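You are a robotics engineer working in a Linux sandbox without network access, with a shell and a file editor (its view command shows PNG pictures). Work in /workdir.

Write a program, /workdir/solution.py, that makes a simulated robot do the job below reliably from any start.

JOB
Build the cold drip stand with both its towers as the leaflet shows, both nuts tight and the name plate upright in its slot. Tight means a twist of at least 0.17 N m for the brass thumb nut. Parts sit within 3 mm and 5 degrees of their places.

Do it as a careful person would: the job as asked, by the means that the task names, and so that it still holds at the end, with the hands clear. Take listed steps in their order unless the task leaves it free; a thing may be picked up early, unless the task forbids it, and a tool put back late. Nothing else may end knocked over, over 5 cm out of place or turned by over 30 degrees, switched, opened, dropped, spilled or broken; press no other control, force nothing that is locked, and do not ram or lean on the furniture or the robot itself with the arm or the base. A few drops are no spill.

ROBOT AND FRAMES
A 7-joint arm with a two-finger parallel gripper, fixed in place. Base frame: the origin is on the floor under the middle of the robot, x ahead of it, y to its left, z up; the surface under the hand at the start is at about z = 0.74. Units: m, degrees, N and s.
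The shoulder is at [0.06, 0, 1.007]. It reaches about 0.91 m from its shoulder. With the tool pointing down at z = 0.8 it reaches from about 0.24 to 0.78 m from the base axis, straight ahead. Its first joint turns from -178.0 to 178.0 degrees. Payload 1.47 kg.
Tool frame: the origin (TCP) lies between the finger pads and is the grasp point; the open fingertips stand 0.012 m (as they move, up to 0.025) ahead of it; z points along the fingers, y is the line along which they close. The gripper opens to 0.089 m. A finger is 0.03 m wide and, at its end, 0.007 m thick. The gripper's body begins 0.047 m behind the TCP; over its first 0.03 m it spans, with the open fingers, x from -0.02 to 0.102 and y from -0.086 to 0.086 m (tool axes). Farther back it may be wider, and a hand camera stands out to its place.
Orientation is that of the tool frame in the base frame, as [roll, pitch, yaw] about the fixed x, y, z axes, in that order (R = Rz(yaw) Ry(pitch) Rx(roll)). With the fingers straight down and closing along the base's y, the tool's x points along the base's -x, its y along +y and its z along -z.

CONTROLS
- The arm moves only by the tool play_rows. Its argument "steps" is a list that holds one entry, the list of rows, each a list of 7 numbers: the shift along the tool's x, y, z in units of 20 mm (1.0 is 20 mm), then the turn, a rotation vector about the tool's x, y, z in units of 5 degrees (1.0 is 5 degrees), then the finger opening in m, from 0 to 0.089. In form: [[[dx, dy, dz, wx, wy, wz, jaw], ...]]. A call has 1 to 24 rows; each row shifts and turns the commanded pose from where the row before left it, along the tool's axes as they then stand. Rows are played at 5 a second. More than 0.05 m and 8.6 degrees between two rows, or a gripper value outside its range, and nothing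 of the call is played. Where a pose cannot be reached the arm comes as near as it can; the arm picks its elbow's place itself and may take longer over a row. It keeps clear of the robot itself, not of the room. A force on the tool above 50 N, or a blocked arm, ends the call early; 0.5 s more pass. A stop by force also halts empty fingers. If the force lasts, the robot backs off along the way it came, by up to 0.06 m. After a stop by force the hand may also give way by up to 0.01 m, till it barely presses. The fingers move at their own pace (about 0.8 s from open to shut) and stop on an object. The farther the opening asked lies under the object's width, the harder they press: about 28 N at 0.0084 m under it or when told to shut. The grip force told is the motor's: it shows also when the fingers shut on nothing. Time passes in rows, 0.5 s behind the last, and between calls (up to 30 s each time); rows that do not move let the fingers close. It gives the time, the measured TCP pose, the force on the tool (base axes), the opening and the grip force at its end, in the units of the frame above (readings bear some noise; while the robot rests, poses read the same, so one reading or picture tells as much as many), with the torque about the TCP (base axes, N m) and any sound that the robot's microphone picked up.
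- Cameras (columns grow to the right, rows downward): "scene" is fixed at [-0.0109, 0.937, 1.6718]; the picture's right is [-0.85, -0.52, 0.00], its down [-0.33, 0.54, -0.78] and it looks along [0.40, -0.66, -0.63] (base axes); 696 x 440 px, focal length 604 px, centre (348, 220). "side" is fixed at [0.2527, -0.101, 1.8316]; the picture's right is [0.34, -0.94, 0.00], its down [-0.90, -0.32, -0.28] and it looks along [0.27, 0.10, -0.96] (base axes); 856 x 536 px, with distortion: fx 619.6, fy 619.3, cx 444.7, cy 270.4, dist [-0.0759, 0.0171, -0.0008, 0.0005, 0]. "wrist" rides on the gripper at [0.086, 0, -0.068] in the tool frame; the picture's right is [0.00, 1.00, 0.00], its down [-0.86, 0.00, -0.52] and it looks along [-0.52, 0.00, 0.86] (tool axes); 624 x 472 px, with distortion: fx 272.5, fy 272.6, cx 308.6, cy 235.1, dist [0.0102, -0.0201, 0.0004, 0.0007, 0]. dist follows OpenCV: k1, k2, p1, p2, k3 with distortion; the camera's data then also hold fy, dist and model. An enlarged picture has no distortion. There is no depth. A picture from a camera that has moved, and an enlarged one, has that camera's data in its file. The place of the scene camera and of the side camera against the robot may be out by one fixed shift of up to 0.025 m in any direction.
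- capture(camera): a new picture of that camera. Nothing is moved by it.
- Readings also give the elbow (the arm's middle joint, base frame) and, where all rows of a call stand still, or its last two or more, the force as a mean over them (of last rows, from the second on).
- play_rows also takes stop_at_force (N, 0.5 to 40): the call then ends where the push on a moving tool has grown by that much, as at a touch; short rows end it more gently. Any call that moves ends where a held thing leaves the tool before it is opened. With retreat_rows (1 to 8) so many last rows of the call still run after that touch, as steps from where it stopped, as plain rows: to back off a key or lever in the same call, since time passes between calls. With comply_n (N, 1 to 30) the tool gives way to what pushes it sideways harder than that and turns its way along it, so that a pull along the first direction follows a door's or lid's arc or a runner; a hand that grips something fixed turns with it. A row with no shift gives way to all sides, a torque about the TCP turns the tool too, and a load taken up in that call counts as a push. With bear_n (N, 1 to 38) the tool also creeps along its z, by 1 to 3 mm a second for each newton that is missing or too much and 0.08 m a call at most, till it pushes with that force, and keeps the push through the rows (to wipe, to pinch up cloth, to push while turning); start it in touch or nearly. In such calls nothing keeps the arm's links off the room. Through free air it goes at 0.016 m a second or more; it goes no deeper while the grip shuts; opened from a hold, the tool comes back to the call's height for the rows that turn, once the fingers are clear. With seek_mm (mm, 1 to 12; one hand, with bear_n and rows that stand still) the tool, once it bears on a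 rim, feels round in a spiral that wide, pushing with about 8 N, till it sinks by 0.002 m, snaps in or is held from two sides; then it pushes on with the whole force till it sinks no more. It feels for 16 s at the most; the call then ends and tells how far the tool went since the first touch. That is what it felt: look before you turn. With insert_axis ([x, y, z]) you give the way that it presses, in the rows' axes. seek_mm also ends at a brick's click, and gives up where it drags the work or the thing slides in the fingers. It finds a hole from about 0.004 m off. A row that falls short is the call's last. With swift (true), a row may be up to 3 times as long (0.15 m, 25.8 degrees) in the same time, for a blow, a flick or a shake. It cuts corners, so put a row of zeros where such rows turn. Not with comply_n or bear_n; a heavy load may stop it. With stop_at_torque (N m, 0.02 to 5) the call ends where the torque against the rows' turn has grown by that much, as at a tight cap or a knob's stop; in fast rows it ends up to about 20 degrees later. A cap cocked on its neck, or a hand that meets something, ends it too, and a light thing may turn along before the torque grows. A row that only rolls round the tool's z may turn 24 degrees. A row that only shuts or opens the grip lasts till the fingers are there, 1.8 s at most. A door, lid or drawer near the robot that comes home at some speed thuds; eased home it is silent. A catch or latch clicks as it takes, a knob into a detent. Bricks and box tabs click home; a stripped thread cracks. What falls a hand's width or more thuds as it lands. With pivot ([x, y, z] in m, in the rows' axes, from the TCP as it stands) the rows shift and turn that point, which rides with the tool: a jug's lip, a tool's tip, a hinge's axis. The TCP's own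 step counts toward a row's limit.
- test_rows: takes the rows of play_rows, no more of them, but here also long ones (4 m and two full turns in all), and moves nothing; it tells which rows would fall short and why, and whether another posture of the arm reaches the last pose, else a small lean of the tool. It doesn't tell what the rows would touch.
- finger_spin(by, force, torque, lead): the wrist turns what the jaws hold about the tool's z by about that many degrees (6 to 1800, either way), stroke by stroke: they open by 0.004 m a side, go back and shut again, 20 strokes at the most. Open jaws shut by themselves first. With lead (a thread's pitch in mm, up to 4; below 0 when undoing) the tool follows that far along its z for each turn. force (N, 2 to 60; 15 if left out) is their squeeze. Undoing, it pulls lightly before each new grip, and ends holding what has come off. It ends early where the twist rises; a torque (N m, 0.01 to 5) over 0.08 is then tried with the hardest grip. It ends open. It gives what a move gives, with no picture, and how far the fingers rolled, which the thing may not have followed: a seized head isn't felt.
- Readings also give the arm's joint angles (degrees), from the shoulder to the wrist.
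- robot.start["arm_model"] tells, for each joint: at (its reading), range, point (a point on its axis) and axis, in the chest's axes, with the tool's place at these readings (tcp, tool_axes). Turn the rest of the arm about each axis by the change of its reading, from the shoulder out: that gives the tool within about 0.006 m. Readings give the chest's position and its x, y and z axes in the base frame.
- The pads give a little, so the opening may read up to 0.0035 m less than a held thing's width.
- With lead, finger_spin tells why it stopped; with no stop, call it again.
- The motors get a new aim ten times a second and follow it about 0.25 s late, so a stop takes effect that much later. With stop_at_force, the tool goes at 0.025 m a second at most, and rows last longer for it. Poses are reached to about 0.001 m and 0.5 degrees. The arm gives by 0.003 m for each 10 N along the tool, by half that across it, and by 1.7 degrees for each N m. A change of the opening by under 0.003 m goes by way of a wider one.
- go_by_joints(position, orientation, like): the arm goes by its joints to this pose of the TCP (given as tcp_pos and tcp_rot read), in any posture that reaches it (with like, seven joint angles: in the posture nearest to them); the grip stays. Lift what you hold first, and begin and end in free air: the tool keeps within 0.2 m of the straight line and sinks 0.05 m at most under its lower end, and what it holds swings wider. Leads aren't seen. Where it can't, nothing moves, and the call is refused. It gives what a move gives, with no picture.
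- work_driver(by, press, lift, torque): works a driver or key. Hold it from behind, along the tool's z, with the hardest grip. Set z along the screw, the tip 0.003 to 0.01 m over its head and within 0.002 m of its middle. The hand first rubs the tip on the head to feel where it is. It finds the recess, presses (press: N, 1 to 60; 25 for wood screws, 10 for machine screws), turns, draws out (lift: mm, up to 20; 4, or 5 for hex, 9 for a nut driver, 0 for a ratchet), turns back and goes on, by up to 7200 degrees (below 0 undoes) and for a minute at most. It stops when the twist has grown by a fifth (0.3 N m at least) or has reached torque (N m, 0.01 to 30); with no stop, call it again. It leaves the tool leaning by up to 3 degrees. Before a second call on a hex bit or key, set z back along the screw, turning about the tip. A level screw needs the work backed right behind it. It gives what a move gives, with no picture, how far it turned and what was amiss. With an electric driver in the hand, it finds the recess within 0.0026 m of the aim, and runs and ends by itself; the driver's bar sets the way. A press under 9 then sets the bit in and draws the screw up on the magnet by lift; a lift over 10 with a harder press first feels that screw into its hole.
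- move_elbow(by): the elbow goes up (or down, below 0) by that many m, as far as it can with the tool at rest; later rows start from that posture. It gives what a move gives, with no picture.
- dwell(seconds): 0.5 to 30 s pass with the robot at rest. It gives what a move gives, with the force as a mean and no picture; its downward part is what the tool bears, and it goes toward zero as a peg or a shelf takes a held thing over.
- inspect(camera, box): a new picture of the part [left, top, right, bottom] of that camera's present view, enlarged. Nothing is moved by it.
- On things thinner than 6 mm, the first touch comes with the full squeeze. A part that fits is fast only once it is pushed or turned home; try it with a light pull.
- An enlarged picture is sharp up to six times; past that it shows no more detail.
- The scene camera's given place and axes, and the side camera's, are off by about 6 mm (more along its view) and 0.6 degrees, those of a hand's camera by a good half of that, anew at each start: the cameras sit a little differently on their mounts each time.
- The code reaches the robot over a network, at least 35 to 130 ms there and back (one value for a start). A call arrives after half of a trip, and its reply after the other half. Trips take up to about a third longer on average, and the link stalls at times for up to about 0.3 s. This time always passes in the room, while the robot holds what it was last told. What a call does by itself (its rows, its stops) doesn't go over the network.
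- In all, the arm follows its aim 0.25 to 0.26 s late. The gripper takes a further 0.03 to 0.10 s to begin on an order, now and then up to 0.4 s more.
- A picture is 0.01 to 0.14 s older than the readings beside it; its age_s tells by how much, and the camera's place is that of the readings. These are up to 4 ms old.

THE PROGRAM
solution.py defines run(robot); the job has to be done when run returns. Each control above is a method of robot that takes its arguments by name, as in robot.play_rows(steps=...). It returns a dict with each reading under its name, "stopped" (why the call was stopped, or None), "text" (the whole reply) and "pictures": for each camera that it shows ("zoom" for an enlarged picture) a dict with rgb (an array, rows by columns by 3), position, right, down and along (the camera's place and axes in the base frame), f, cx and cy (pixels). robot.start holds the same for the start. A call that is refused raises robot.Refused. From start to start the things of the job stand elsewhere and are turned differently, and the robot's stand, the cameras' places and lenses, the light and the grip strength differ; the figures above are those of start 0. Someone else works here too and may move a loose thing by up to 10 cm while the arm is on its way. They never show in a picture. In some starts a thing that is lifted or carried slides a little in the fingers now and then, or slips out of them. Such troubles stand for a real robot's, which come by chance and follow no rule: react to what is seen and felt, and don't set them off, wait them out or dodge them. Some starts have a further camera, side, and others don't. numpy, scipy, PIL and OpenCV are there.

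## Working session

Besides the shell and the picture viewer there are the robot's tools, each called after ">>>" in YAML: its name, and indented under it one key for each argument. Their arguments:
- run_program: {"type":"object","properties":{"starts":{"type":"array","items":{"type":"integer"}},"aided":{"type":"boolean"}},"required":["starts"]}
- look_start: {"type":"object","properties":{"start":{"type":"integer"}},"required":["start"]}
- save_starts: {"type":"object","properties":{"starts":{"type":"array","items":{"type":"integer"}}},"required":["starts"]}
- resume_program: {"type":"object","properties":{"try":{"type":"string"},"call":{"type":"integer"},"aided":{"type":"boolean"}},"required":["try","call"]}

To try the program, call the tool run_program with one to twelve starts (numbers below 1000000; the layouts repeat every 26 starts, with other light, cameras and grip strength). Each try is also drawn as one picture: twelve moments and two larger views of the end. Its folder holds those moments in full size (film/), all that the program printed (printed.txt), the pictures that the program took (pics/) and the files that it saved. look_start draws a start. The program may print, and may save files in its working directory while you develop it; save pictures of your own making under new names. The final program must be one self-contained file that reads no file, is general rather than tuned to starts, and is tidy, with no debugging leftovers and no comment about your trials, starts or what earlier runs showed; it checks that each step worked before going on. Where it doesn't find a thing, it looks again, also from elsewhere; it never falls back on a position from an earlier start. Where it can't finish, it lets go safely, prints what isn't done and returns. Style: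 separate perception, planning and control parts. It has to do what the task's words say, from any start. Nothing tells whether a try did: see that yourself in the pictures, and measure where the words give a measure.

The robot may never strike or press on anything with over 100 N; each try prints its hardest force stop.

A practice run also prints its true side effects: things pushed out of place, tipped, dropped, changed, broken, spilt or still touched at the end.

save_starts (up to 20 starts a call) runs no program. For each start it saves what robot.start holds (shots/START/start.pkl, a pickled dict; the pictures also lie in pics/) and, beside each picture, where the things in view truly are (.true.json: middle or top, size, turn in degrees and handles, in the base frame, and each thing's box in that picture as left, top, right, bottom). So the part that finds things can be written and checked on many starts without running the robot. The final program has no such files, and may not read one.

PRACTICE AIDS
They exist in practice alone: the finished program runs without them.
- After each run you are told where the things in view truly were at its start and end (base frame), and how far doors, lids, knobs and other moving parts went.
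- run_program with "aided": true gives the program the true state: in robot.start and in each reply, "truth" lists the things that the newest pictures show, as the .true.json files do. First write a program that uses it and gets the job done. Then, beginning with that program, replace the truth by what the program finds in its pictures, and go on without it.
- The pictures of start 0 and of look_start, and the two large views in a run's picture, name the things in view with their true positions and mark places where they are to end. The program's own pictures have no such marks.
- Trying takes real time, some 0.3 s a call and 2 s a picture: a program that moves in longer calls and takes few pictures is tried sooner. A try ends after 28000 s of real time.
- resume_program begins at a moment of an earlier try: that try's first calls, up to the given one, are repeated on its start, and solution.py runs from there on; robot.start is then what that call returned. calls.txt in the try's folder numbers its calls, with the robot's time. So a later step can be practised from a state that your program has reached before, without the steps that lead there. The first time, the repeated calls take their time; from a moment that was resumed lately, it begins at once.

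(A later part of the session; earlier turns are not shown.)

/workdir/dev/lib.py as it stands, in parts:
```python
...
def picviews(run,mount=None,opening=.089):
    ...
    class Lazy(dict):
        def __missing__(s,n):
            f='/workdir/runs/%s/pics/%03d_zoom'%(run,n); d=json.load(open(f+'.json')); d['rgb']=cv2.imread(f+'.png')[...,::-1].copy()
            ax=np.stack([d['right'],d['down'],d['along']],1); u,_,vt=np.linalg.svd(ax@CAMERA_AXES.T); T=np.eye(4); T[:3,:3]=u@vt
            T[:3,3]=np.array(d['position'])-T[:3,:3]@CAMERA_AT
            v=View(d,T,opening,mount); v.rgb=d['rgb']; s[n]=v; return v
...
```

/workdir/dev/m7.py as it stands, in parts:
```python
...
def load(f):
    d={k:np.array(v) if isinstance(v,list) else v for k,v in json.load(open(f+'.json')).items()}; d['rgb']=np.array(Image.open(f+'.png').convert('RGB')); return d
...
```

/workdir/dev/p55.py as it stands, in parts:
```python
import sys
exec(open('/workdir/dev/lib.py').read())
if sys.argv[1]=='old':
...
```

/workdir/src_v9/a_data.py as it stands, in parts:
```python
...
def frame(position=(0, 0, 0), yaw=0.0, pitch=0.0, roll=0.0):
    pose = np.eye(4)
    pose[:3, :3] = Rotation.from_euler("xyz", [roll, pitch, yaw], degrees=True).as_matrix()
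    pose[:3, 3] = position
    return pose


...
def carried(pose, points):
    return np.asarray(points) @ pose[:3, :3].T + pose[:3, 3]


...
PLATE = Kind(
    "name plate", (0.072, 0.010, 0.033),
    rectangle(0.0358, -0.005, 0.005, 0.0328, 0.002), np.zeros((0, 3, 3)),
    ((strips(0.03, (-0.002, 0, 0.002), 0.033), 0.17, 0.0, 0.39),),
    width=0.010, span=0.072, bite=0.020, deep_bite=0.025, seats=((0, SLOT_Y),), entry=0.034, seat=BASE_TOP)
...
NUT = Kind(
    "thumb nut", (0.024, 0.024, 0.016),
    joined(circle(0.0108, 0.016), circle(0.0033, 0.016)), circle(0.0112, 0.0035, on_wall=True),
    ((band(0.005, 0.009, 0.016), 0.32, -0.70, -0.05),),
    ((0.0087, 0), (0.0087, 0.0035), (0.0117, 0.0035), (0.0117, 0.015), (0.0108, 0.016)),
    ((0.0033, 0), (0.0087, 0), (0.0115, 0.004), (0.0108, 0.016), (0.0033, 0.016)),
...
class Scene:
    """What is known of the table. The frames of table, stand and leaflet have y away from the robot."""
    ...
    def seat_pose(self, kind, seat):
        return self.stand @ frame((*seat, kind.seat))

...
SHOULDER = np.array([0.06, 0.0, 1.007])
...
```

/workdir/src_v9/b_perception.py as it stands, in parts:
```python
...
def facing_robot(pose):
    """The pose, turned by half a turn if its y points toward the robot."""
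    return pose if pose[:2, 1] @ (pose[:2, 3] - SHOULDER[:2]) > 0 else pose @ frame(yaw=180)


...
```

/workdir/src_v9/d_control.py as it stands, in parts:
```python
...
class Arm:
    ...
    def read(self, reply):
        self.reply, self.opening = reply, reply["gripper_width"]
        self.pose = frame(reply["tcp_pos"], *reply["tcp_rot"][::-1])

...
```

>>> run_program:
  starts: [165,168,169,171,173,174,175,176,178,184,189,190]

```text
start 165: the program ran to its end; ended at 947 s after 478 calls; force stops 0; side effects: none; picture: runs/044_start165/film.png
truly, at the start (base frame, m): amber carafe middle [0.726, -0.13, 0.777], turned 49.0 degrees; wooden column middle [0.762, -0.26, 0.788], turned 33.0 degrees; clear brew glass middle [0.574, 0.08, 0.774], turned 65.0 degrees; steel filter basket middle [0.66, 0.123, 0.762], turned 151.0 degrees; white spreader disc middle [0.581, -0.386, 0.748], turned -115.0 degrees; black drip valve middle [0.855, 0.024, 0.754], turned 165.0 degrees; blue water tank middle [0.868, -0.244, 0.769], turned -162.0 degrees; wooden tank lid middle [0.629, -0.154, 0.752], turned 49.0 degrees; amber carafe middle [0.291, -0.687, 0.777], turned 137.0 degrees; wooden column middle [0.285, -0.329, 0.788], turned -35.0 degrees; clear brew glass middle [0.217, -0.477, 0.774], turned 169.0 degrees; steel filter basket middle [0.644, -0.315, 0.762], turned -59.0 degrees; white spreader disc middle [0.39, -0.575, 0.748], turned 110.0 degrees; black drip valve middle [0.164, -0.362, 0.754], turned 0.0 degrees; blue water tank middle [0.342, -0.487, 0.769], turned 144.0 degrees; wooden tank lid middle [0.487, -0.456, 0.752], turned 37.0 degrees
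truly, at the end (base frame, m): amber carafe middle [0.516, -0.287, 0.801], turned -160.0 degrees; wooden column middle [0.409, -0.392, 0.812], turned -68.0 degrees; clear brew glass middle [0.455, -0.347, 0.886], turned 30.0 degrees; steel filter basket middle [0.455, -0.347, 0.906], turned 111.0 degrees; white spreader disc middle [0.516, -0.287, 0.916], turned -115.0 degrees; black drip valve middle [0.455, -0.347, 0.935], turned -170.0 degrees; blue water tank middle [0.455, -0.347, 0.971], turned 178.0 degrees; wooden tank lid middle [0.516, -0.286, 1.005], turned 19.0 degrees; amber carafe middle [0.455, -0.346, 0.801], turned -102.0 degrees; wooden column middle [0.562, -0.239, 0.812], turned -24.0 degrees; clear brew glass middle [0.516, -0.286, 0.886], turned -81.0 degrees; steel filter basket middle [0.516, -0.287, 0.906], turned -108.0 degrees; white spreader disc middle [0.454, -0.347, 0.916], turned 80.0 degrees; black drip valve middle [0.516, -0.286, 0.935], turned 30.0 degrees; blue water tank middle [0.517, -0.286, 0.971], turned -175.0 degrees; wooden tank lid middle [0.455, -0.346, 1.005], turned 47.0 degrees
The stand is built.

start 168: the program ran to its end; ended at 1289 s after 624 calls; force stops 0; side effects: none; picture: runs/044_start168/film.png
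truly, at the start (base frame, m): amber carafe middle [0.177, 0.595, 0.777], turned -121.0 degrees; wooden column middle [-0.062, 0.53, 0.788], turned -121.0 degrees; clear brew glass middle [0.063, 0.442, 0.774], turned -142.0 degrees; steel filter basket middle [0.288, 0.642, 0.762], turned -31.0 degrees; white spreader disc middle [0.439, 0.503, 0.748], turned 79.0 degrees; black drip valve middle [-0.098, 0.622, 0.754], turned 134.0 degrees; blue water tank middle [0.256, 0.761, 0.769], turned -124.0 degrees; wooden tank lid middle [0.094, 0.638, 0.752], turned -133.0 degrees; amber carafe middle [0.542, 0.225, 0.777], turned -142.0 degrees; wooden column middle [0.621, 0.375, 0.788], turned 89.0 degrees; clear brew glass middle [0.694, 0.177, 0.774], turned -44.0 degrees; steel filter basket middle [0.525, 0.106, 0.762], turned 24.0 degrees; white spreader disc middle [0.506, 0.334, 0.748], turned -12.0 degrees; black drip valve middle [0.366, 0.21, 0.754], turned 37.0 degrees; blue water tank middle [0.413, 0.114, 0.769], turned -44.0 degrees; wooden tank lid middle [0.43, 0.26, 0.752], turned 33.0 degrees
truly, at the end (base frame, m): amber carafe middle [0.321, 0.48, 0.801], turned 38.0 degrees; wooden column middle [0.275, 0.527, 0.812], turned -159.0 degrees; clear brew glass middle [0.381, 0.42, 0.886], turned -125.0 degrees; steel filter basket middle [0.321, 0.481, 0.906], turned 19.0 degrees; white spreader disc middle [0.321, 0.481, 0.916], turned 79.0 degrees; black drip valve middle [0.381, 0.42, 0.935], turned 94.0 degrees; blue water tank middle [0.381, 0.42, 0.971], turned -131.0 degrees; wooden tank lid middle [0.381, 0.42, 1.005], turned -164.0 degrees; amber carafe middle [0.381, 0.42, 0.801], turned 77.0 degrees; wooden column middle [0.428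, 0.373, 0.812], turned 112.0 degrees; clear brew glass middle [0.321, 0.481, 0.886], turned -14.0 degrees; steel filter basket middle [0.381, 0.42, 0.906], turned 74.0 degrees; white spreader disc middle [0.381, 0.42, 0.916], turned 11.0 degrees; black drip valve middle [0.321, 0.481, 0.935], turned 108.0 degrees; blue water tank middle [0.321, 0.481, 0.971], turned -4.0 degrees; wooden tank lid middle [0.32, 0.481, 1.005], turned 4.0 degrees
Looking again: the brew glass slipped out of the fingers.
The stand is built.

start 169: the program ran to its end; ended at 1668 s after 792 calls; force stops 0; side effects: none; picture: runs/044_start169/film.png
truly, at the start (base frame, m): amber carafe middle [0.421, 0.624, 0.777], turned 27.0 degrees; wooden column middle [0.2, 0.385, 0.788], turned 93.0 degrees; clear brew glass middle [0.206, 0.619, 0.774], turned -123.0 degrees; steel filter basket middle [0.267, 0.446, 0.762], turned -78.0 degrees; white spreader disc middle [0.081, 0.696, 0.748], turned -178.0 degrees; black drip valve middle [0.145, 0.454, 0.754], turned 133.0 degrees; blue water tank middle [0.344, 0.797, 0.769], turned -14.0 degrees; wooden tank lid middle [0.494, 0.694, 0.752], turned -61.0 degrees; amber carafe middle [0.821, 0.141, 0.777], turned -90.0 degrees; wooden column middle [0.597, 0.368, 0.788], turned 133.0 degrees; clear brew glass middle [0.71, 0.091, 0.774], turned -87.0 degrees; steel filter basket middle [0.603, 0.133, 0.762], turned 53.0 degrees; white spreader disc middle [0.468, -0.015, 0.748], turned -130.0 degrees; black drip valve middle [0.643, 0.231, 0.754], turned 33.0 degrees; blue water tank middle [0.507, 0.072, 0.769], turned 79.0 degrees; wooden tank lid middle [0.609, -0.073, 0.752], turned 121.0 degrees
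truly, at the end (base frame, m): amber carafe middle [0.427, 0.375, 0.801], turned 11.0 degrees; wooden column middle [0.381, 0.42, 0.812], turned 68.0 degrees; clear brew glass middle [0.427, 0.375, 0.886], turned -73.0 degrees; steel filter basket middle [0.427, 0.376, 0.906], turned -108.0 degrees; white spreader disc middle [0.489, 0.314, 0.916], turned 146.0 degrees; black drip valve middle [0.488, 0.314, 0.935], turned 103.0 degrees; blue water tank middle [0.488, 0.314, 0.971], turned -39.0 degrees; wooden tank lid middle [0.427, 0.374, 1.005], turned -85.0 degrees; amber carafe middle [0.488, 0.315, 0.801], turned 37.0 degrees; wooden column middle [0.534, 0.268, 0.812], turned 158.0 degrees; clear brew glass middle [0.488, 0.314, 0.886], turned -46.0 degrees; steel filter basket middle [0.488, 0.315, 0.906], turned -168.0 degrees; white spreader disc middle [0.427, 0.376, 0.916], turned -88.0 degrees; black drip valve middle [0.427, 0.375, 0.935], turned 54.0 degrees; blue water tank middle [0.427, 0.375, 0.971], turned 106.0 degrees; wooden tank lid middle [0.487, 0.315, 1.005], turned -132.0 degrees
Looking again: the carafe isn't where it was.
Looking again: the carafe slipped out of the fingers.
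Looking again: the carafe slipped out of the fingers.
Looking again: the filter basket slipped out of the fingers.
Looking again: the water tank slipped out of the fingers.
Looking again: the tank lid slipped out of the fingers.
The stand is built.

start 171: the program ran to its end; ended at 2569 s after 695 calls; force stops 0; side effects: none; picture: runs/044_start171/film.png
truly, at the start (base frame, m): amber carafe middle [0.025, 0.549, 0.777], turned -56.0 degrees; wooden column middle [0.365, 0.608, 0.788], turned 51.0 degrees; clear brew glass middle [0.259, 0.446, 0.774], turned 135.0 degrees; steel filter basket middle [0.259, 0.705, 0.762], turned -146.0 degrees; white spreader disc middle [0.235, 0.234, 0.748], turned -161.0 degrees; black drip valve middle [0.121, 0.514, 0.754], turned 20.0 degrees; blue water tank middle [0.486, 0.48, 0.769], turned -149.0 degrees; wooden tank lid middle [0.152, 0.394, 0.752], turned -100.0 degrees; amber carafe middle [0.698, 0.202, 0.777], turned -147.0 degrees; wooden column middle [0.786, 0.063, 0.788], turned -173.0 degrees; clear brew glass middle [0.92, 0.045, 0.774], turned -155.0 degrees; steel filter basket middle [0.523, 0.095, 0.762], turned 49.0 degrees; white spreader disc middle [0.442, 0.038, 0.748], turned -121.0 degrees; black drip valve middle [0.574, -0.094, 0.754], turned -76.0 degrees; blue water tank middle [0.726, 0.02, 0.769], turned -23.0 degrees; wooden tank lid middle [0.632, 0.062, 0.752], turned 136.0 degrees
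truly, at the end (base frame, m): amber carafe middle [0.52, 0.281, 0.801], turned 75.0 degrees; wooden column middle [0.41, 0.385, 0.812], turned 23.0 degrees; clear brew glass middle [0.457, 0.34, 0.886], turned 57.0 degrees; steel filter basket middle [0.52, 0.281, 0.906], turned 94.0 degrees; white spreader disc middle [0.458, 0.341, 0.916], turned 180.0 degrees; black drip valve middle [0.457, 0.34, 0.935], turned -29.0 degrees; blue water tank middle [0.458, 0.34, 0.971], turned -169.0 degrees; wooden tank lid middle [0.457, 0.339, 1.005], turned -149.0 degrees; amber carafe middle [0.458, 0.339, 0.801], turned -125.0 degrees; wooden column middle [0.567, 0.235, 0.812], turned 139.0 degrees; clear brew glass middle [0.519, 0.28, 0.886], turned -115.0 degrees; steel filter basket middle [0.458, 0.34, 0.906], turned 70.0 degrees; white spreader disc middle [0.52, 0.282, 0.916], turned -90.0 degrees; black drip valve middle [0.52, 0.281, 0.935], turned -24.0 degrees; blue water tank middle [0.52, 0.281, 0.971], turned 18.0 degrees; wooden tank lid middle [0.519, 0.281, 1.005], turned 168.0 degrees
Looking again: the thumb nut doesn't get tight.
Looking again: the arm didn't get where it was going (None).
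Looking again: the arm didn't get where it was going (None).
Looking again: the arm didn't get where it was going (None).
Looking again: the fingers didn't get hold of the thumb nut.
The stand is built.

start 173: the program ran to its end; ended at 1101 s after 514 calls; force stops 0; side effects: none; picture: runs/044_start173/film.png
truly, at the start (base frame, m): amber carafe middle [0.791, -0.388, 0.777], turned 39.0 degrees; wooden column middle [0.58, -0.154, 0.788], turned -62.0 degrees; clear brew glass middle [0.386, -0.141, 0.774], turned 167.0 degrees; steel filter basket middle [0.481, -0.178, 0.762], turned -67.0 degrees; white spreader disc middle [0.599, -0.304, 0.748], turned 26.0 degrees; black drip valve middle [0.666, -0.035, 0.754], turned 99.0 degrees; blue water tank middle [0.896, -0.241, 0.769], turned -58.0 degrees; wooden tank lid middle [0.536, -0.092, 0.752], turned 35.0 degrees; amber carafe middle [0.345, -0.644, 0.777], turned -40.0 degrees; wooden column middle [0.391, -0.318, 0.788], turned 78.0 degrees; clear brew glass middle [0.324, -0.775, 0.774], turned 175.0 degrees; steel filter basket middle [0.222, -0.479, 0.762], turned 176.0 degrees; white spreader disc middle [0.085, -0.641, 0.748], turned 77.0 degrees; black drip valve middle [0.477, -0.55, 0.754], turned 34.0 degrees; blue water tank middle [0.067, -0.527, 0.769], turned 84.0 degrees; wooden tank lid middle [0.28, -0.574, 0.752], turned 7.0 degrees
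truly, at the end (base frame, m): amber carafe middle [0.421, -0.453, 0.801], turned -129.0 degrees; wooden column middle [0.374, -0.499, 0.812], turned -82.0 degrees; clear brew glass middle [0.481, -0.392, 0.886], turned -133.0 degrees; steel filter basket middle [0.481, -0.392, 0.906], turned -97.0 degrees; white spreader disc middle [0.48, -0.392, 0.916], turned 31.0 degrees; black drip valve middle [0.42, -0.453, 0.935], turned 58.0 degrees; blue water tank middle [0.481, -0.392, 0.971], turned -98.0 degrees; wooden tank lid middle [0.42, -0.453, 1.005], turned 6.0 degrees; amber carafe middle [0.482, -0.392, 0.801], turned 160.0 degrees; wooden column middle [0.527, -0.346, 0.812], turned 67.0 degrees; clear brew glass middle [0.42, -0.453, 0.886], turned -152.0 degrees; steel filter basket middle [0.42, -0.453, 0.906], turned -164.0 degrees; white spreader disc middle [0.419, -0.452, 0.916], turned 127.0 degrees; black drip valve middle [0.481, -0.392, 0.935], turned 94.0 degrees; blue water tank middle [0.42, -0.453, 0.971], turned 134.0 degrees; wooden tank lid middle [0.48, -0.392, 1.005], turned 57.0 degrees
Looking again: the carafe isn't where it was.
The stand is built.

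start 174: the program ran to its end; ended at 1106 s after 511 calls; force stops 0; side effects: none; picture: runs/044_start174/film.png
truly, at the start (base frame, m): amber carafe middle [0.651, 0.132, 0.777], turned -55.0 degrees; wooden column middle [0.394, -0.219, 0.788], turned 3.0 degrees; clear brew glass middle [0.314, 0.029, 0.774], turned 124.0 degrees; steel filter basket middle [0.367, -0.103, 0.762], turned -11.0 degrees; white spreader disc middle [0.475, -0.1, 0.748], turned 149.0 degrees; black drip valve middle [0.444, 0.023, 0.754], turned -172.0 degrees; blue water tank middle [0.631, -0.117, 0.769], turned -33.0 degrees; wooden tank lid middle [0.558, 0.016, 0.752], turned 174.0 degrees; amber carafe middle [0.631, -0.359, 0.777], turned -126.0 degrees; wooden column middle [0.315, -0.678, 0.788], turned 85.0 degrees; clear brew glass middle [0.586, -0.683, 0.774], turned 30.0 degrees; steel filter basket middle [0.531, -0.561, 0.762], turned -153.0 degrees; white spreader disc middle [0.443, -0.541, 0.748], turned -71.0 degrees; black drip valve middle [0.362, -0.568, 0.754], turned 85.0 degrees; blue water tank middle [0.622, -0.521, 0.769], turned -14.0 degrees; wooden tank lid middle [0.493, -0.679, 0.752], turned 47.0 degrees
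truly, at the end (base frame, m): amber carafe middle [0.516, -0.372, 0.801], turned -81.0 degrees; wooden column middle [0.517, -0.222, 0.812], turned -8.0 degrees; clear brew glass middle [0.516, -0.373, 0.886], turned 82.0 degrees; steel filter basket middle [0.517, -0.287, 0.906], turned -31.0 degrees; white spreader disc middle [0.518, -0.286, 0.916], turned 123.0 degrees; black drip valve middle [0.517, -0.287, 0.935], turned 148.0 degrees; blue water tank middle [0.518, -0.287, 0.971], turned -60.0 degrees; wooden tank lid middle [0.517, -0.287, 1.005], turned 133.0 degrees; amber carafe middle [0.516, -0.288, 0.801], turned -137.0 degrees; wooden column middle [0.516, -0.438, 0.812], turned 68.0 degrees; clear brew glass middle [0.517, -0.287, 0.886], turned 86.0 degrees; steel filter basket middle [0.517, -0.373, 0.906], turned -89.0 degrees; white spreader disc middle [0.517, -0.374, 0.916], turned 11.0 degrees; black drip valve middle [0.517, -0.373, 0.935], turned 115.0 degrees; blue water tank middle [0.517, -0.373, 0.971], turned -2.0 degrees; wooden tank lid middle [0.517, -0.373, 1.005], turned 75.0 degrees
Looking again: the carafe isn't where it was.
The stand is built.

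start 175: the program ran to its end; ended at 1170 s after 551 calls; force stops 0; side effects: none; picture: runs/044_start175/film.png
truly, at the start (base frame, m): amber carafe middle [0.259, 0.777, 0.777], turned -149.0 degrees; wooden column middle [0.19, 0.623, 0.788], turned 162.0 degrees; clear brew glass middle [0.337, 0.539, 0.774], turned 11.0 degrees; steel filter basket middle [0.075, 0.482, 0.762], turned 76.0 degrees; white spreader disc middle [0.239, 0.464, 0.748], turned -166.0 degrees; black drip valve middle [0.397, 0.618, 0.754], turned -35.0 degrees; blue water tank middle [0.115, 0.645, 0.769], turned -39.0 degrees; wooden tank lid middle [0.473, 0.559, 0.752], turned -163.0 degrees; amber carafe middle [0.647, 0.264, 0.777], turned 89.0 degrees; wooden column middle [0.709, 0.102, 0.788], turned 108.0 degrees; clear brew glass middle [0.701, 0.016, 0.774], turned -45.0 degrees; steel filter basket middle [0.802, 0.229, 0.762], turned 56.0 degrees; white spreader disc middle [0.601, 0.029, 0.748], turned 59.0 degrees; black drip valve middle [0.534, 0.085, 0.754], turned 174.0 degrees; blue water tank middle [0.594, 0.161, 0.769], turned 66.0 degrees; wooden tank lid middle [0.848, 0.06, 0.752], turned -110.0 degrees
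truly, at the end (base frame, m): amber carafe middle [0.524, 0.35, 0.801], turned 1.0 degrees; wooden column middle [0.416, 0.456, 0.812], turned 122.0 degrees; clear brew glass middle [0.463, 0.41, 0.886], turned 61.0 degrees; steel filter basket middle [0.463, 0.411, 0.906], turned 26.0 degrees; white spreader disc middle [0.462, 0.411, 0.916], turned 167.0 degrees; black drip valve middle [0.463, 0.411, 0.935], turned -55.0 degrees; blue water tank middle [0.524, 0.35, 0.971], turned -79.0 degrees; wooden tank lid middle [0.463, 0.41, 1.005], turned -176.0 degrees; amber carafe middle [0.463, 0.41, 0.801], turned 109.0 degrees; wooden column middle [0.569, 0.304, 0.812], turned 149.0 degrees; clear brew glass middle [0.523, 0.35, 0.886], turned -5.0 degrees; steel filter basket middle [0.523, 0.351, 0.906], turned -3.0 degrees; white spreader disc middle [0.523, 0.351, 0.916], turned 101.0 degrees; black drip valve middle [0.523, 0.35, 0.935], turned -146.0 degrees; blue water tank middle [0.463, 0.411, 0.971], turned 86.0 degrees; wooden tank lid middle [0.523, 0.35, 1.005], turned -160.0 degrees
Looking again: the shelf slipped out of the fingers.
Looking again: the thumb nut slipped out of the fingers.
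Looking again: the thumb nut slipped out of the fingers.
The stand is built.

start 176: the program ran to its end; ended at 1141 s after 558 calls; force stops 0; side effects: none; picture: runs/044_start176/film.png
truly, at the start (base frame, m): amber carafe middle [0.177, 0.581, 0.777], turned 135.0 degrees; wooden column middle [0.116, 0.449, 0.788], turned -6.0 degrees; clear brew glass middle [0.38, 0.704, 0.774], turned 147.0 degrees; steel filter basket middle [0.167, 0.313, 0.762], turned 88.0 degrees; white spreader disc middle [0.041, 0.602, 0.748], turned -143.0 degrees; black drip valve middle [0.272, 0.476, 0.754], turned 8.0 degrees; blue water tank middle [0.227, 0.72, 0.769], turned -83.0 degrees; wooden tank lid middle [0.329, 0.557, 0.752], turned 30.0 degrees; amber carafe middle [0.662, 0.268, 0.777], turned -126.0 degrees; wooden column middle [0.566, 0.397, 0.788], turned -50.0 degrees; clear brew glass middle [0.766, 0.05, 0.774], turned 144.0 degrees; steel filter basket middle [0.488, 0.109, 0.762], turned -73.0 degrees; white spreader disc middle [0.6, -0.005, 0.748], turned -93.0 degrees; black drip valve middle [0.433, 0.04, 0.754], turned -37.0 degrees; blue water tank middle [0.648, 0.142, 0.769], turned 147.0 degrees; wooden tank lid middle [0.834, 0.289, 0.752], turned -147.0 degrees
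truly, at the end (base frame, m): amber carafe middle [0.488, 0.315, 0.801], turned -75.0 degrees; wooden column middle [0.534, 0.268, 0.812], turned -33.0 degrees; clear brew glass middle [0.427, 0.374, 0.886], turned 107.0 degrees; steel filter basket middle [0.428, 0.375, 0.906], turned 58.0 degrees; white spreader disc middle [0.489, 0.314, 0.916], turned 169.0 degrees; black drip valve middle [0.427, 0.375, 0.935], turned -52.0 degrees; blue water tank middle [0.489, 0.314, 0.971], turned 157.0 degrees; wooden tank lid middle [0.428, 0.375, 1.005], turned 0.0 degrees; amber carafe middle [0.428, 0.374, 0.801], turned 75.0 degrees; wooden column middle [0.381, 0.421, 0.812], turned -51.0 degrees; clear brew glass middle [0.488, 0.314, 0.886], turned 94.0 degrees; steel filter basket middle [0.489, 0.314, 0.906], turned -33.0 degrees; white spreader disc middle [0.427, 0.375, 0.916], turned -55.0 degrees; black drip valve middle [0.488, 0.314, 0.935], turned 4.0 degrees; blue water tank middle [0.428, 0.375, 0.971], turned 167.0 degrees; wooden tank lid middle [0.488, 0.314, 1.005], turned -127.0 degrees
Looking again: the thumb nut isn't where it was.
The stand is built.

start 178: the program ran to its end; ended at 1428 s after 703 calls; force stops 0; side effects: none; picture: runs/044_start178/film.png
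truly, at the start (base frame, m): amber carafe middle [0.434, 0.547, 0.777], turned -34.0 degrees; wooden column middle [0.589, 0.392, 0.788], turned 116.0 degrees; clear brew glass middle [0.285, 0.395, 0.774], turned 71.0 degrees; steel filter basket middle [0.548, 0.483, 0.762], turned -84.0 degrees; white spreader disc middle [0.469, 0.402, 0.748], turned -3.0 degrees; black drip valve middle [0.613, 0.668, 0.754], turned 46.0 degrees; blue water tank middle [0.336, 0.489, 0.769], turned -60.0 degrees; wooden tank lid middle [0.356, 0.664, 0.752], turned 53.0 degrees; amber carafe middle [0.626, 0.101, 0.777], turned 126.0 degrees; wooden column middle [0.388, -0.141, 0.788], turned 97.0 degrees; clear brew glass middle [0.765, -0.088, 0.774], turned 34.0 degrees; steel filter basket middle [0.314, -0.087, 0.762], turned -79.0 degrees; white spreader disc middle [0.644, -0.272, 0.748], turned -154.0 degrees; black drip valve middle [0.58, -0.035, 0.754], turned -18.0 degrees; blue water tank middle [0.498, -0.301, 0.769], turned 85.0 degrees; wooden tank lid middle [0.46, -0.044, 0.752], turned 114.0 degrees
truly, at the end (base frame, m): amber carafe middle [0.517, 0.212, 0.801], turned 83.0 degrees; wooden column middle [0.517, 0.278, 0.812], turned 96.0 degrees; clear brew glass middle [0.517, 0.214, 0.886], turned 70.0 degrees; steel filter basket middle [0.518, 0.214, 0.906], turned -113.0 degrees; white spreader disc middle [0.518, 0.214, 0.916], turned -60.0 degrees; black drip valve middle [0.518, 0.127, 0.935], turned 25.0 degrees; blue water tank middle [0.517, 0.213, 0.971], turned -106.0 degrees; wooden tank lid middle [0.518, 0.127, 1.005], turned 79.0 degrees; amber carafe middle [0.517, 0.128, 0.801], turned 15.0 degrees; wooden column middle [0.517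, 0.062, 0.812], turned 148.0 degrees; clear brew glass middle [0.517, 0.127, 0.886], turned 94.0 degrees; steel filter basket middle [0.518, 0.128, 0.906], turned -34.0 degrees; white spreader disc middle [0.519, 0.129, 0.916], turned -102.0 degrees; black drip valve middle [0.517, 0.214, 0.935], turned 12.0 degrees; blue water tank middle [0.518, 0.127, 0.971], turned 145.0 degrees; wooden tank lid middle [0.517, 0.213, 1.005], turned 129.0 degrees
Looking again: the carafe slipped out of the fingers.
Looking again: the carafe slipped out of the fingers.
Looking again: the carafe slipped out of the fingers.
Looking again: the carafe slipped out of the fingers.
The stand is built.

start 184: the program ran to its end; ended at 1012 s after 488 calls; force stops 0; side effects: none; picture: runs/044_start184/film.png
truly, at the start (base frame, m): amber carafe middle [0.159, 0.426, 0.777], turned 153.0 degrees; wooden column middle [0.353, 0.772, 0.788], turned 90.0 degrees; clear brew glass middle [0.276, 0.824, 0.774], turned -16.0 degrees; steel filter basket middle [0.108, 0.538, 0.762], turned 20.0 degrees; white spreader disc middle [0.019, 0.634, 0.748], turned -92.0 degrees; black drip valve middle [0.231, 0.569, 0.754], turned -1.0 degrees; blue water tank middle [0.101, 0.703, 0.769], turned 100.0 degrees; wooden tank lid middle [0.376, 0.59, 0.752], turned -123.0 degrees; amber carafe middle [0.61, 0.335, 0.777], turned 0.0 degrees; wooden column middle [0.456, 0.181, 0.788], turned -55.0 degrees; clear brew glass middle [0.376, 0.255, 0.774], turned -146.0 degrees; steel filter basket middle [0.74, 0.04, 0.762], turned -21.0 degrees; white spreader disc middle [0.508, 0.005, 0.748], turned -74.0 degrees; black drip valve middle [0.631, 0.105, 0.754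], turned 20.0 degrees; blue water tank middle [0.48, 0.101, 0.769], turned -141.0 degrees; wooden tank lid middle [0.783, 0.288, 0.752], turned 34.0 degrees
truly, at the end (base frame, m): amber carafe middle [0.357, 0.446, 0.801], turned 133.0 degrees; wooden column middle [0.311, 0.492, 0.812], turned 67.0 degrees; clear brew glass middle [0.417, 0.385, 0.886], turned -36.0 degrees; steel filter basket middle [0.357, 0.446, 0.906], turned -20.0 degrees; white spreader disc middle [0.357, 0.447, 0.916], turned -144.0 degrees; black drip valve middle [0.357, 0.446, 0.935], turned -31.0 degrees; blue water tank middle [0.357, 0.446, 0.971], turned 60.0 degrees; wooden tank lid middle [0.357, 0.446, 1.005], turned -144.0 degrees; amber carafe middle [0.417, 0.385, 0.801], turned -160.0 degrees; wooden column middle [0.464, 0.338, 0.812], turned -23.0 degrees; clear brew glass middle [0.357, 0.446, 0.886], turned 154.0 degrees; steel filter basket middle [0.418, 0.385, 0.906], turned 29.0 degrees; white spreader disc middle [0.419, 0.386, 0.916], turned -12.0 degrees; black drip valve middle [0.418, 0.385, 0.935], turned 71.0 degrees; blue water tank middle [0.417, 0.385, 0.971], turned -101.0 degrees; wooden tank lid middle [0.417, 0.385, 1.005], turned 144.0 degrees
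The stand is built.

start 189: the program ran to its end; ended at 1124 s after 505 calls; force stops 0; side effects: none; picture: runs/044_start189/film.png
truly, at the start (base frame, m): amber carafe middle [0.452, 0.549, 0.777], turned 65.0 degrees; wooden column middle [0.184, 0.438, 0.788], turned 127.0 degrees; clear brew glass middle [0.054, 0.505, 0.774], turned 147.0 degrees; steel filter basket middle [0.191, 0.794, 0.762], turned 88.0 degrees; white spreader disc middle [0.258, 0.576, 0.748], turned -69.0 degrees; black drip valve middle [0.241, 0.38, 0.754], turned 36.0 degrees; blue water tank middle [0.157, 0.601, 0.769], turned -96.0 degrees; wooden tank lid middle [0.086, 0.72, 0.752], turned -135.0 degrees; amber carafe middle [0.633, 0.393, 0.777], turned -68.0 degrees; wooden column middle [0.766, 0.18, 0.788], turned 66.0 degrees; clear brew glass middle [0.681, 0.196, 0.774], turned 66.0 degrees; steel filter basket middle [0.552, 0.218, 0.762], turned 121.0 degrees; white spreader disc middle [0.578, 0.318, 0.748], turned 127.0 degrees; black drip valve middle [0.387, 0.128, 0.754], turned 76.0 degrees; blue water tank middle [0.791, 0.36, 0.769], turned -31.0 degrees; wooden tank lid middle [0.543, 0.012, 0.752], turned 79.0 degrees
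truly, at the end (base frame, m): amber carafe middle [0.354, 0.445, 0.801], turned 69.0 degrees; wooden column middle [0.308, 0.489, 0.812], turned 98.0 degrees; clear brew glass middle [0.355, 0.444, 0.886], turned 177.0 degrees; steel filter basket middle [0.355, 0.445, 0.906], turned 35.0 degrees; white spreader disc middle [0.356, 0.444, 0.916], turned -70.0 degrees; black drip valve middle [0.355, 0.445, 0.935], turned -23.0 degrees; blue water tank middle [0.354, 0.445, 0.971], turned -126.0 degrees; wooden tank lid middle [0.417, 0.384, 1.005], turned 95.0 degrees; amber carafe middle [0.415, 0.384, 0.801], turned 135.0 degrees; wooden column middle [0.462, 0.338, 0.812], turned 7.0 degrees; clear brew glass middle [0.416, 0.384, 0.886], turned 107.0 degrees; steel filter basket middle [0.417, 0.385, 0.906], turned 162.0 degrees; white spreader disc middle [0.417, 0.384, 0.916], turned 139.0 degrees; black drip valve middle [0.416, 0.385, 0.935], turned 107.0 degrees; blue water tank middle [0.416, 0.384, 0.971], turned 2.0 degrees; wooden tank lid middle [0.355, 0.445, 1.005], turned 129.0 degrees
Looking again: the column doesn't sit in its place.
The stand is built.

start 190: the program ran to its end; ended at 947 s after 472 calls; force stops 0; side effects: none; picture: runs/044_start190/film.png
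truly, at the start (base frame, m): amber carafe middle [0.12, 0.386, 0.777], turned -95.0 degrees; wooden column middle [0.155, 0.471, 0.788], turned -27.0 degrees; clear brew glass middle [0.121, 0.708, 0.774], turned 31.0 degrees; steel filter basket middle [0.371, 0.568, 0.762], turned -59.0 degrees; white spreader disc middle [0.242, 0.579, 0.748], turned -150.0 degrees; black drip valve middle [0.121, 0.539, 0.754], turned 71.0 degrees; blue water tank middle [0.322, 0.664, 0.769], turned -101.0 degrees; wooden tank lid middle [0.338, 0.783, 0.752], turned 11.0 degrees; amber carafe middle [0.569, 0.405, 0.777], turned 47.0 degrees; wooden column middle [0.751, 0.362, 0.788], turned -164.0 degrees; clear brew glass middle [0.684, 0.193, 0.774], turned -77.0 degrees; steel filter basket middle [0.489, 0.478, 0.762], turned -111.0 degrees; white spreader disc middle [0.746, 0.275, 0.748], turned 80.0 degrees; black drip valve middle [0.539, 0.059, 0.754], turned -25.0 degrees; blue water tank middle [0.62, 0.273, 0.769], turned 53.0 degrees; wooden tank lid middle [0.468, 0.147, 0.752], turned -174.0 degrees
truly, at the end (base frame, m): amber carafe middle [0.453, 0.35, 0.801], turned 15.0 degrees; wooden column middle [0.346, 0.457, 0.812], turned -67.0 degrees; clear brew glass middle [0.453, 0.35, 0.886], turned -100.0 degrees; steel filter basket middle [0.453, 0.35, 0.906], turned -149.0 degrees; white spreader disc middle [0.392, 0.411, 0.916], turned 180.0 degrees; black drip valve middle [0.392, 0.411, 0.935], turned 31.0 degrees; blue water tank middle [0.453, 0.349, 0.971], turned 149.0 degrees; wooden tank lid middle [0.452, 0.35, 1.005], turned -10.0 degrees; amber carafe middle [0.392, 0.411, 0.801], turned -124.0 degrees; wooden column middle [0.498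, 0.303, 0.812], turned -134.0 degrees; clear brew glass middle [0.391, 0.411, 0.886], turned -127.0 degrees; steel filter basket middle [0.392, 0.411, 0.906], turned -162.0 degrees; white spreader disc middle [0.454, 0.351, 0.916], turned 11.0 degrees; black drip valve middle [0.453, 0.35, 0.935], turned 14.0 degrees; blue water tank middle [0.391, 0.411, 0.971], turned 73.0 degrees; wooden tank lid middle [0.391, 0.411, 1.005], turned -154.0 degrees
The stand is built.
```

```bash
cd /workdir; cmp solution.py solution_v9.py && echo same; cat dev/q3.py; python3 dev/q3.py 044; grep -c finger_spin runs/044_*/calls.txt | sed 's/runs.044_//; s/.calls.txt//' | tr '\n' ' '; echo; grep -n "finger_spin\|go_by" runs/044_start171/calls.txt | cut -d: -f2 | tr '\n' ';'
```

```text
same
import cv2,glob,numpy as np,sys
ims=[];ims2=[]
for f in sorted(glob.glob(f'/workdir/runs/{sys.argv[1]}_start*/film.png')):
    im=cv2.imread(f); n=f.split('start')[1].split('/')[0]
    a=cv2.resize(im[400:600,960:1280],None,fx=1.5,fy=1.5,interpolation=cv2.INTER_CUBIC); cv2.putText(a,n,(400,20),0,.7,(0,255,255),2); ims.append(a)
ims+=[ims[0]*0]*(-len(ims)%3)
cv2.imwrite('/workdir/pics/ends.png',np.vstack([np.hstack(ims[i:i+3]) for i in range(0,len(ims),3)]))
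start165:4 start168:7 start169:4 start171:24 start173:6 start174:6 start175:4 start176:6 start178:4 start184:5 start189:5 start190:5 
3 4.3 s go_by_joints;8 15.9 s go_by_joints;149 269.4 s go_by_joints;185 329.1 s finger_spin;190 394.7 s finger_spin;191 462.0 s finger_spin;192 530.5 s finger_spin;193 598.7 s finger_spin;194 667.2 s finger_spin;199 735.6 s finger_spin;200 800.0 s finger_spin;201 866.2 s finger_spin;202 933.3 s finger_spin;203 1001.2 s finger_spin;208 1068.6 s finger_spin;209 1139.5 s finger_spin;210 1204.6 s finger_spin;211 1268.3 s finger_spin;212 1336.7 s finger_spin;236 1371.5 s go_by_joints;240 1381.2 s go_by_joints;248 1394.1 s go_by_joints;280 1461.7 s go_by_joints;343 1582.8 s go_by_joints;355 1667.7 s finger_spin;356 1736.5 s finger_spin;357 1805.3 s finger_spin;425 1938.6 s finger_spin;426 2006.9 s finger_spin;427 2083.3 s finger_spin;428 2172.5 s finger_spin;429 2221.0 s finger_spin;539 2352.5 s go_by_joints;
```

View /workdir/pics/ends.png

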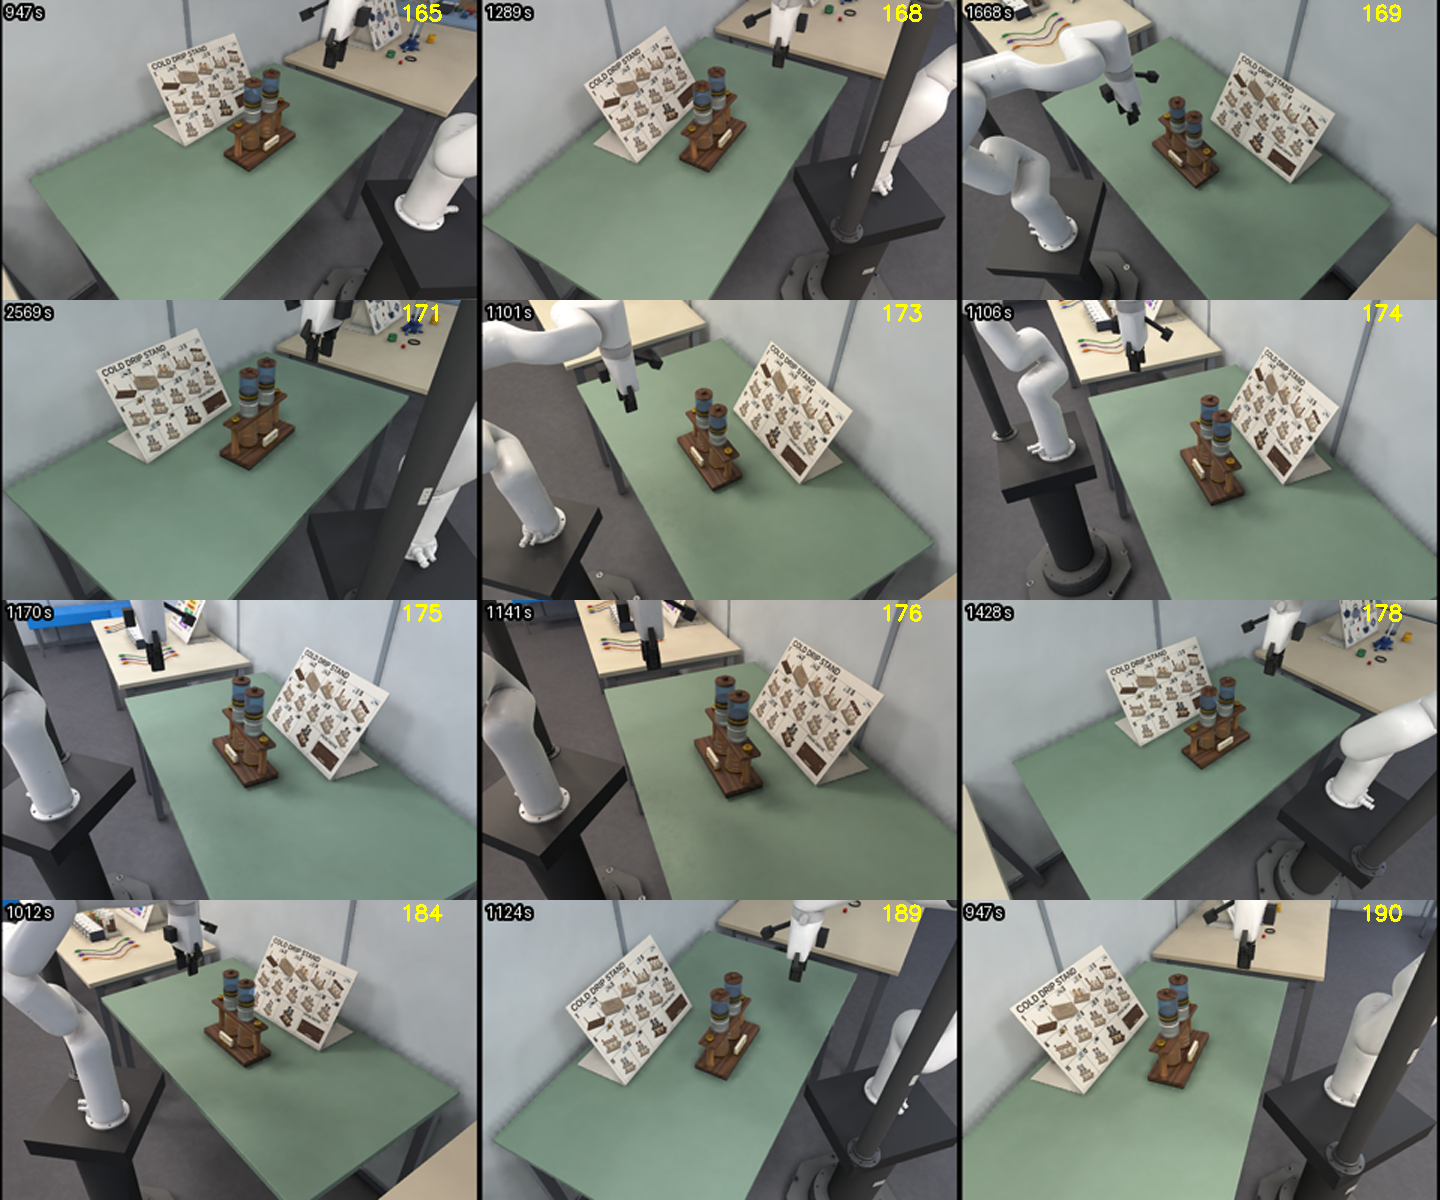

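```bash
cd /workdir; cat > dev/t044.py <<'E'
import numpy as np
# per start: two columns; then for each tower: carafe, glass, basket, disc, valve, tank, lid (mm)
D={165:((409,-392,562,-239),(516,-287,516,-286,516,-287,516,-287,516,-286,517,-286,516,-286),(455,-346,455,-347,455,-347,454,-347,455,-347,455,-347,455,-346)),
168:((275,527,428,373),(321,480,321,481,321,481,321,481,321,481,321,481,320,481),(381,420)*7),
169:((381,420,534,268),(427,375,427,375,427,376,427,376,427,375,427,375,427,374),(488,315,488,314,488,315,489,314,488,314,488,314,487,315)),
171:((410,385,567,235),(458,339,457,340,458,340,458,341,457,340,458,340,457,339),(520,281,519,280,520,281,520,282,520,281,520,281,519,281)),
173:((374,-499,527,-346),(421,-453,420,-453,420,-453,419,-452,420,-453,420,-453,420,-453),(482,-392,481,-392,481,-392,480,-392,481,-392,481,-392,480,-392)),
174:((517,-222,516,-438),(516,-288,517,-287,517,-287,518,-286,517,-287,518,-287,517,-287),(516,-372,516,-373,517,-373,517,-374,517,-373,517,-373,517,-373)),
175:((416,456,569,304),(463,410,463,410,463,411,462,411,463,411,463,411,463,410),(524,350,523,350,523,351,523,351,523,350,524,350,523,350)),
176:((381,421,534,268),(428,374,427,374,428,375,427,375,427,375,428,375,428,375),(488,315,488,314,489,314,489,314,488,314,489,314,488,314)),
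178:((517,278,517,62),(517,212,517,214,518,214,518,214,517,214,517,213,517,213),(517,128,517,127,518,128,519,129,518,127,518,127,518,127)),
184:((311,492,464,338),(357,446,357,446,357,446,357,447,357,446,357,446,357,446),(417,385,417,385,418,385,419,386,418,385,417,385,417,385)),
189:((308,489,462,338),(354,445,355,444,355,445,356,444,355,445,354,445,355,445),(415,384,416,384,417,385,417,384,416,385,416,384,417,384)),
190:((346,457,498,303),(392,411,391,411,392,411,392,411,392,411,391,411,391,411),(453,350,453,350,453,350,454,351,453,350,453,349,452,350))}
for s,(c,a,b) in D.items():
    p,q=np.reshape(c,(2,2)).astype(float); m=(p+q)/2; u=(q-p)/np.linalg.norm(q-p)
    print(s,'max off %.1f'%max(np.linalg.norm(np.reshape(t,(7,2))-(m+g*43*u),axis=1).max() for t,g in((a,-1),(b,1))),end='; ')
E
python3 dev/t044.py; echo; cat > dev/q4.py <<'E'
exec(open('/workdir/dev/lib.py').read())
exec(open('/workdir/dev/t044.py').read().split('for s,')[0])
rows=[]
for s,(c,a,b) in D.items():
    run='044_start%d'%s; p,q=np.reshape(c,(2,2))/1000; m=(p+q)/2
    st=facing_robot(frame((*m,.74),np.degrees(np.arctan2(*(q-p)[::-1])))); sc=Scene(np.eye(4),(1,1),st)
    M=[]
    for f in sorted(glob.glob(f'/workdir/runs/{run}/pics/*_zoom.json')):
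        d=json.load(open(f)); ax=np.stack([d['right'],d['down'],d['along']],1); M.append((f[:-4]+'png',d,ax,np.array(d['position'])))
    pr=lambda d,ax,pos,P:(lambda x:x[...,:2]/x[...,2:]*d['f']+(d['cx'],d['cy']))((P-pos)@ax)
    ims=[]
    for seat in NUT.seats:
        P=carried(sc.seat_pose(NUT,seat),(0,0,NUT.height))
        best=[x for x in M if np.linalg.norm(x[3]-P)<.17 and 60<pr(*x[1:],P)[0]<560 and 60<pr(*x[1:],P)[1]<400]
        own=[x for x in best if np.linalg.norm((x[3]-P)[:2])>.07 and abs(pr(*x[1:],P)[0]-310)<12 and x[3][2]<1.0]
        f,d,ax,pos=(own or best)[-1]; h=int(.026*d['f']/np.linalg.norm(pos-P))
        ims.append(cv2.resize(cv2.getRectSubPix(cv2.imread(f),(2*h,2*h),tuple(map(float,pr(d,ax,pos,P)))),(110,110),interpolation=cv2.INTER_AREA))
    T=sc.seat_pose(PLATE,PLATE.seats[0]); C=[]
    for f,d,ax,pos in M[12:]:
        e=carried(np.linalg.inv(T),pos); g=np.sign(e[1])
        W=carried(T,[(g*.042,g*.005,-.004),(-g*.042,g*.005,-.004),(g*.042,g*.005,.037),(-g*.042,g*.005,.037)]); px=pr(d,ax,pos,W)
        if ((W-pos)@ax[:,2]>0).all() and (px>0).all() and (px<(620,400)).all() and np.linalg.norm(pos[:2]-SHOULDER[:2])<.5 and np.linalg.norm(carried(np.linalg.inv(st),pos)[1])>.08 and carried(np.linalg.inv(st),pos)[1]<0 and int(f.split('/')[-1][:-9])>40: C.append((abs(e[1])/np.linalg.norm(e)**2*d['f'],f,px))
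    if C:
        _,f,px=max(C,key=lambda x:x[0]); ims.append(cv2.warpPerspective(cv2.imread(f),cv2.getPerspectiveTransform(px.astype(np.float32),np.float32([(0,110),(220,110),(0,0),(220,0)])),(220,110),flags=cv2.INTER_CUBIC))
    else: ims.append(np.zeros((110,220,3),np.uint8))
    im=np.hstack(ims); cv2.putText(im,str(s),(2,14),0,.5,(0,255,255),2); rows.append(im)
cv2.imwrite('/workdir/pics/a.png',np.vstack([np.hstack(rows[i:i+3]) for i in range(0,12,3)]))
E
python3 dev/q4.py
```

```text
165 max off 87.5; 168 max off 1.3; 169 max off 1.7; 171 max off 1.8; 173 max off 1.4; 174 max off 1.6; 175 max off 1.3; 176 max off 1.3; 178 max off 2.8; 184 max off 1.9; 189 max off 2.1; 190 max off 2.4; 
```

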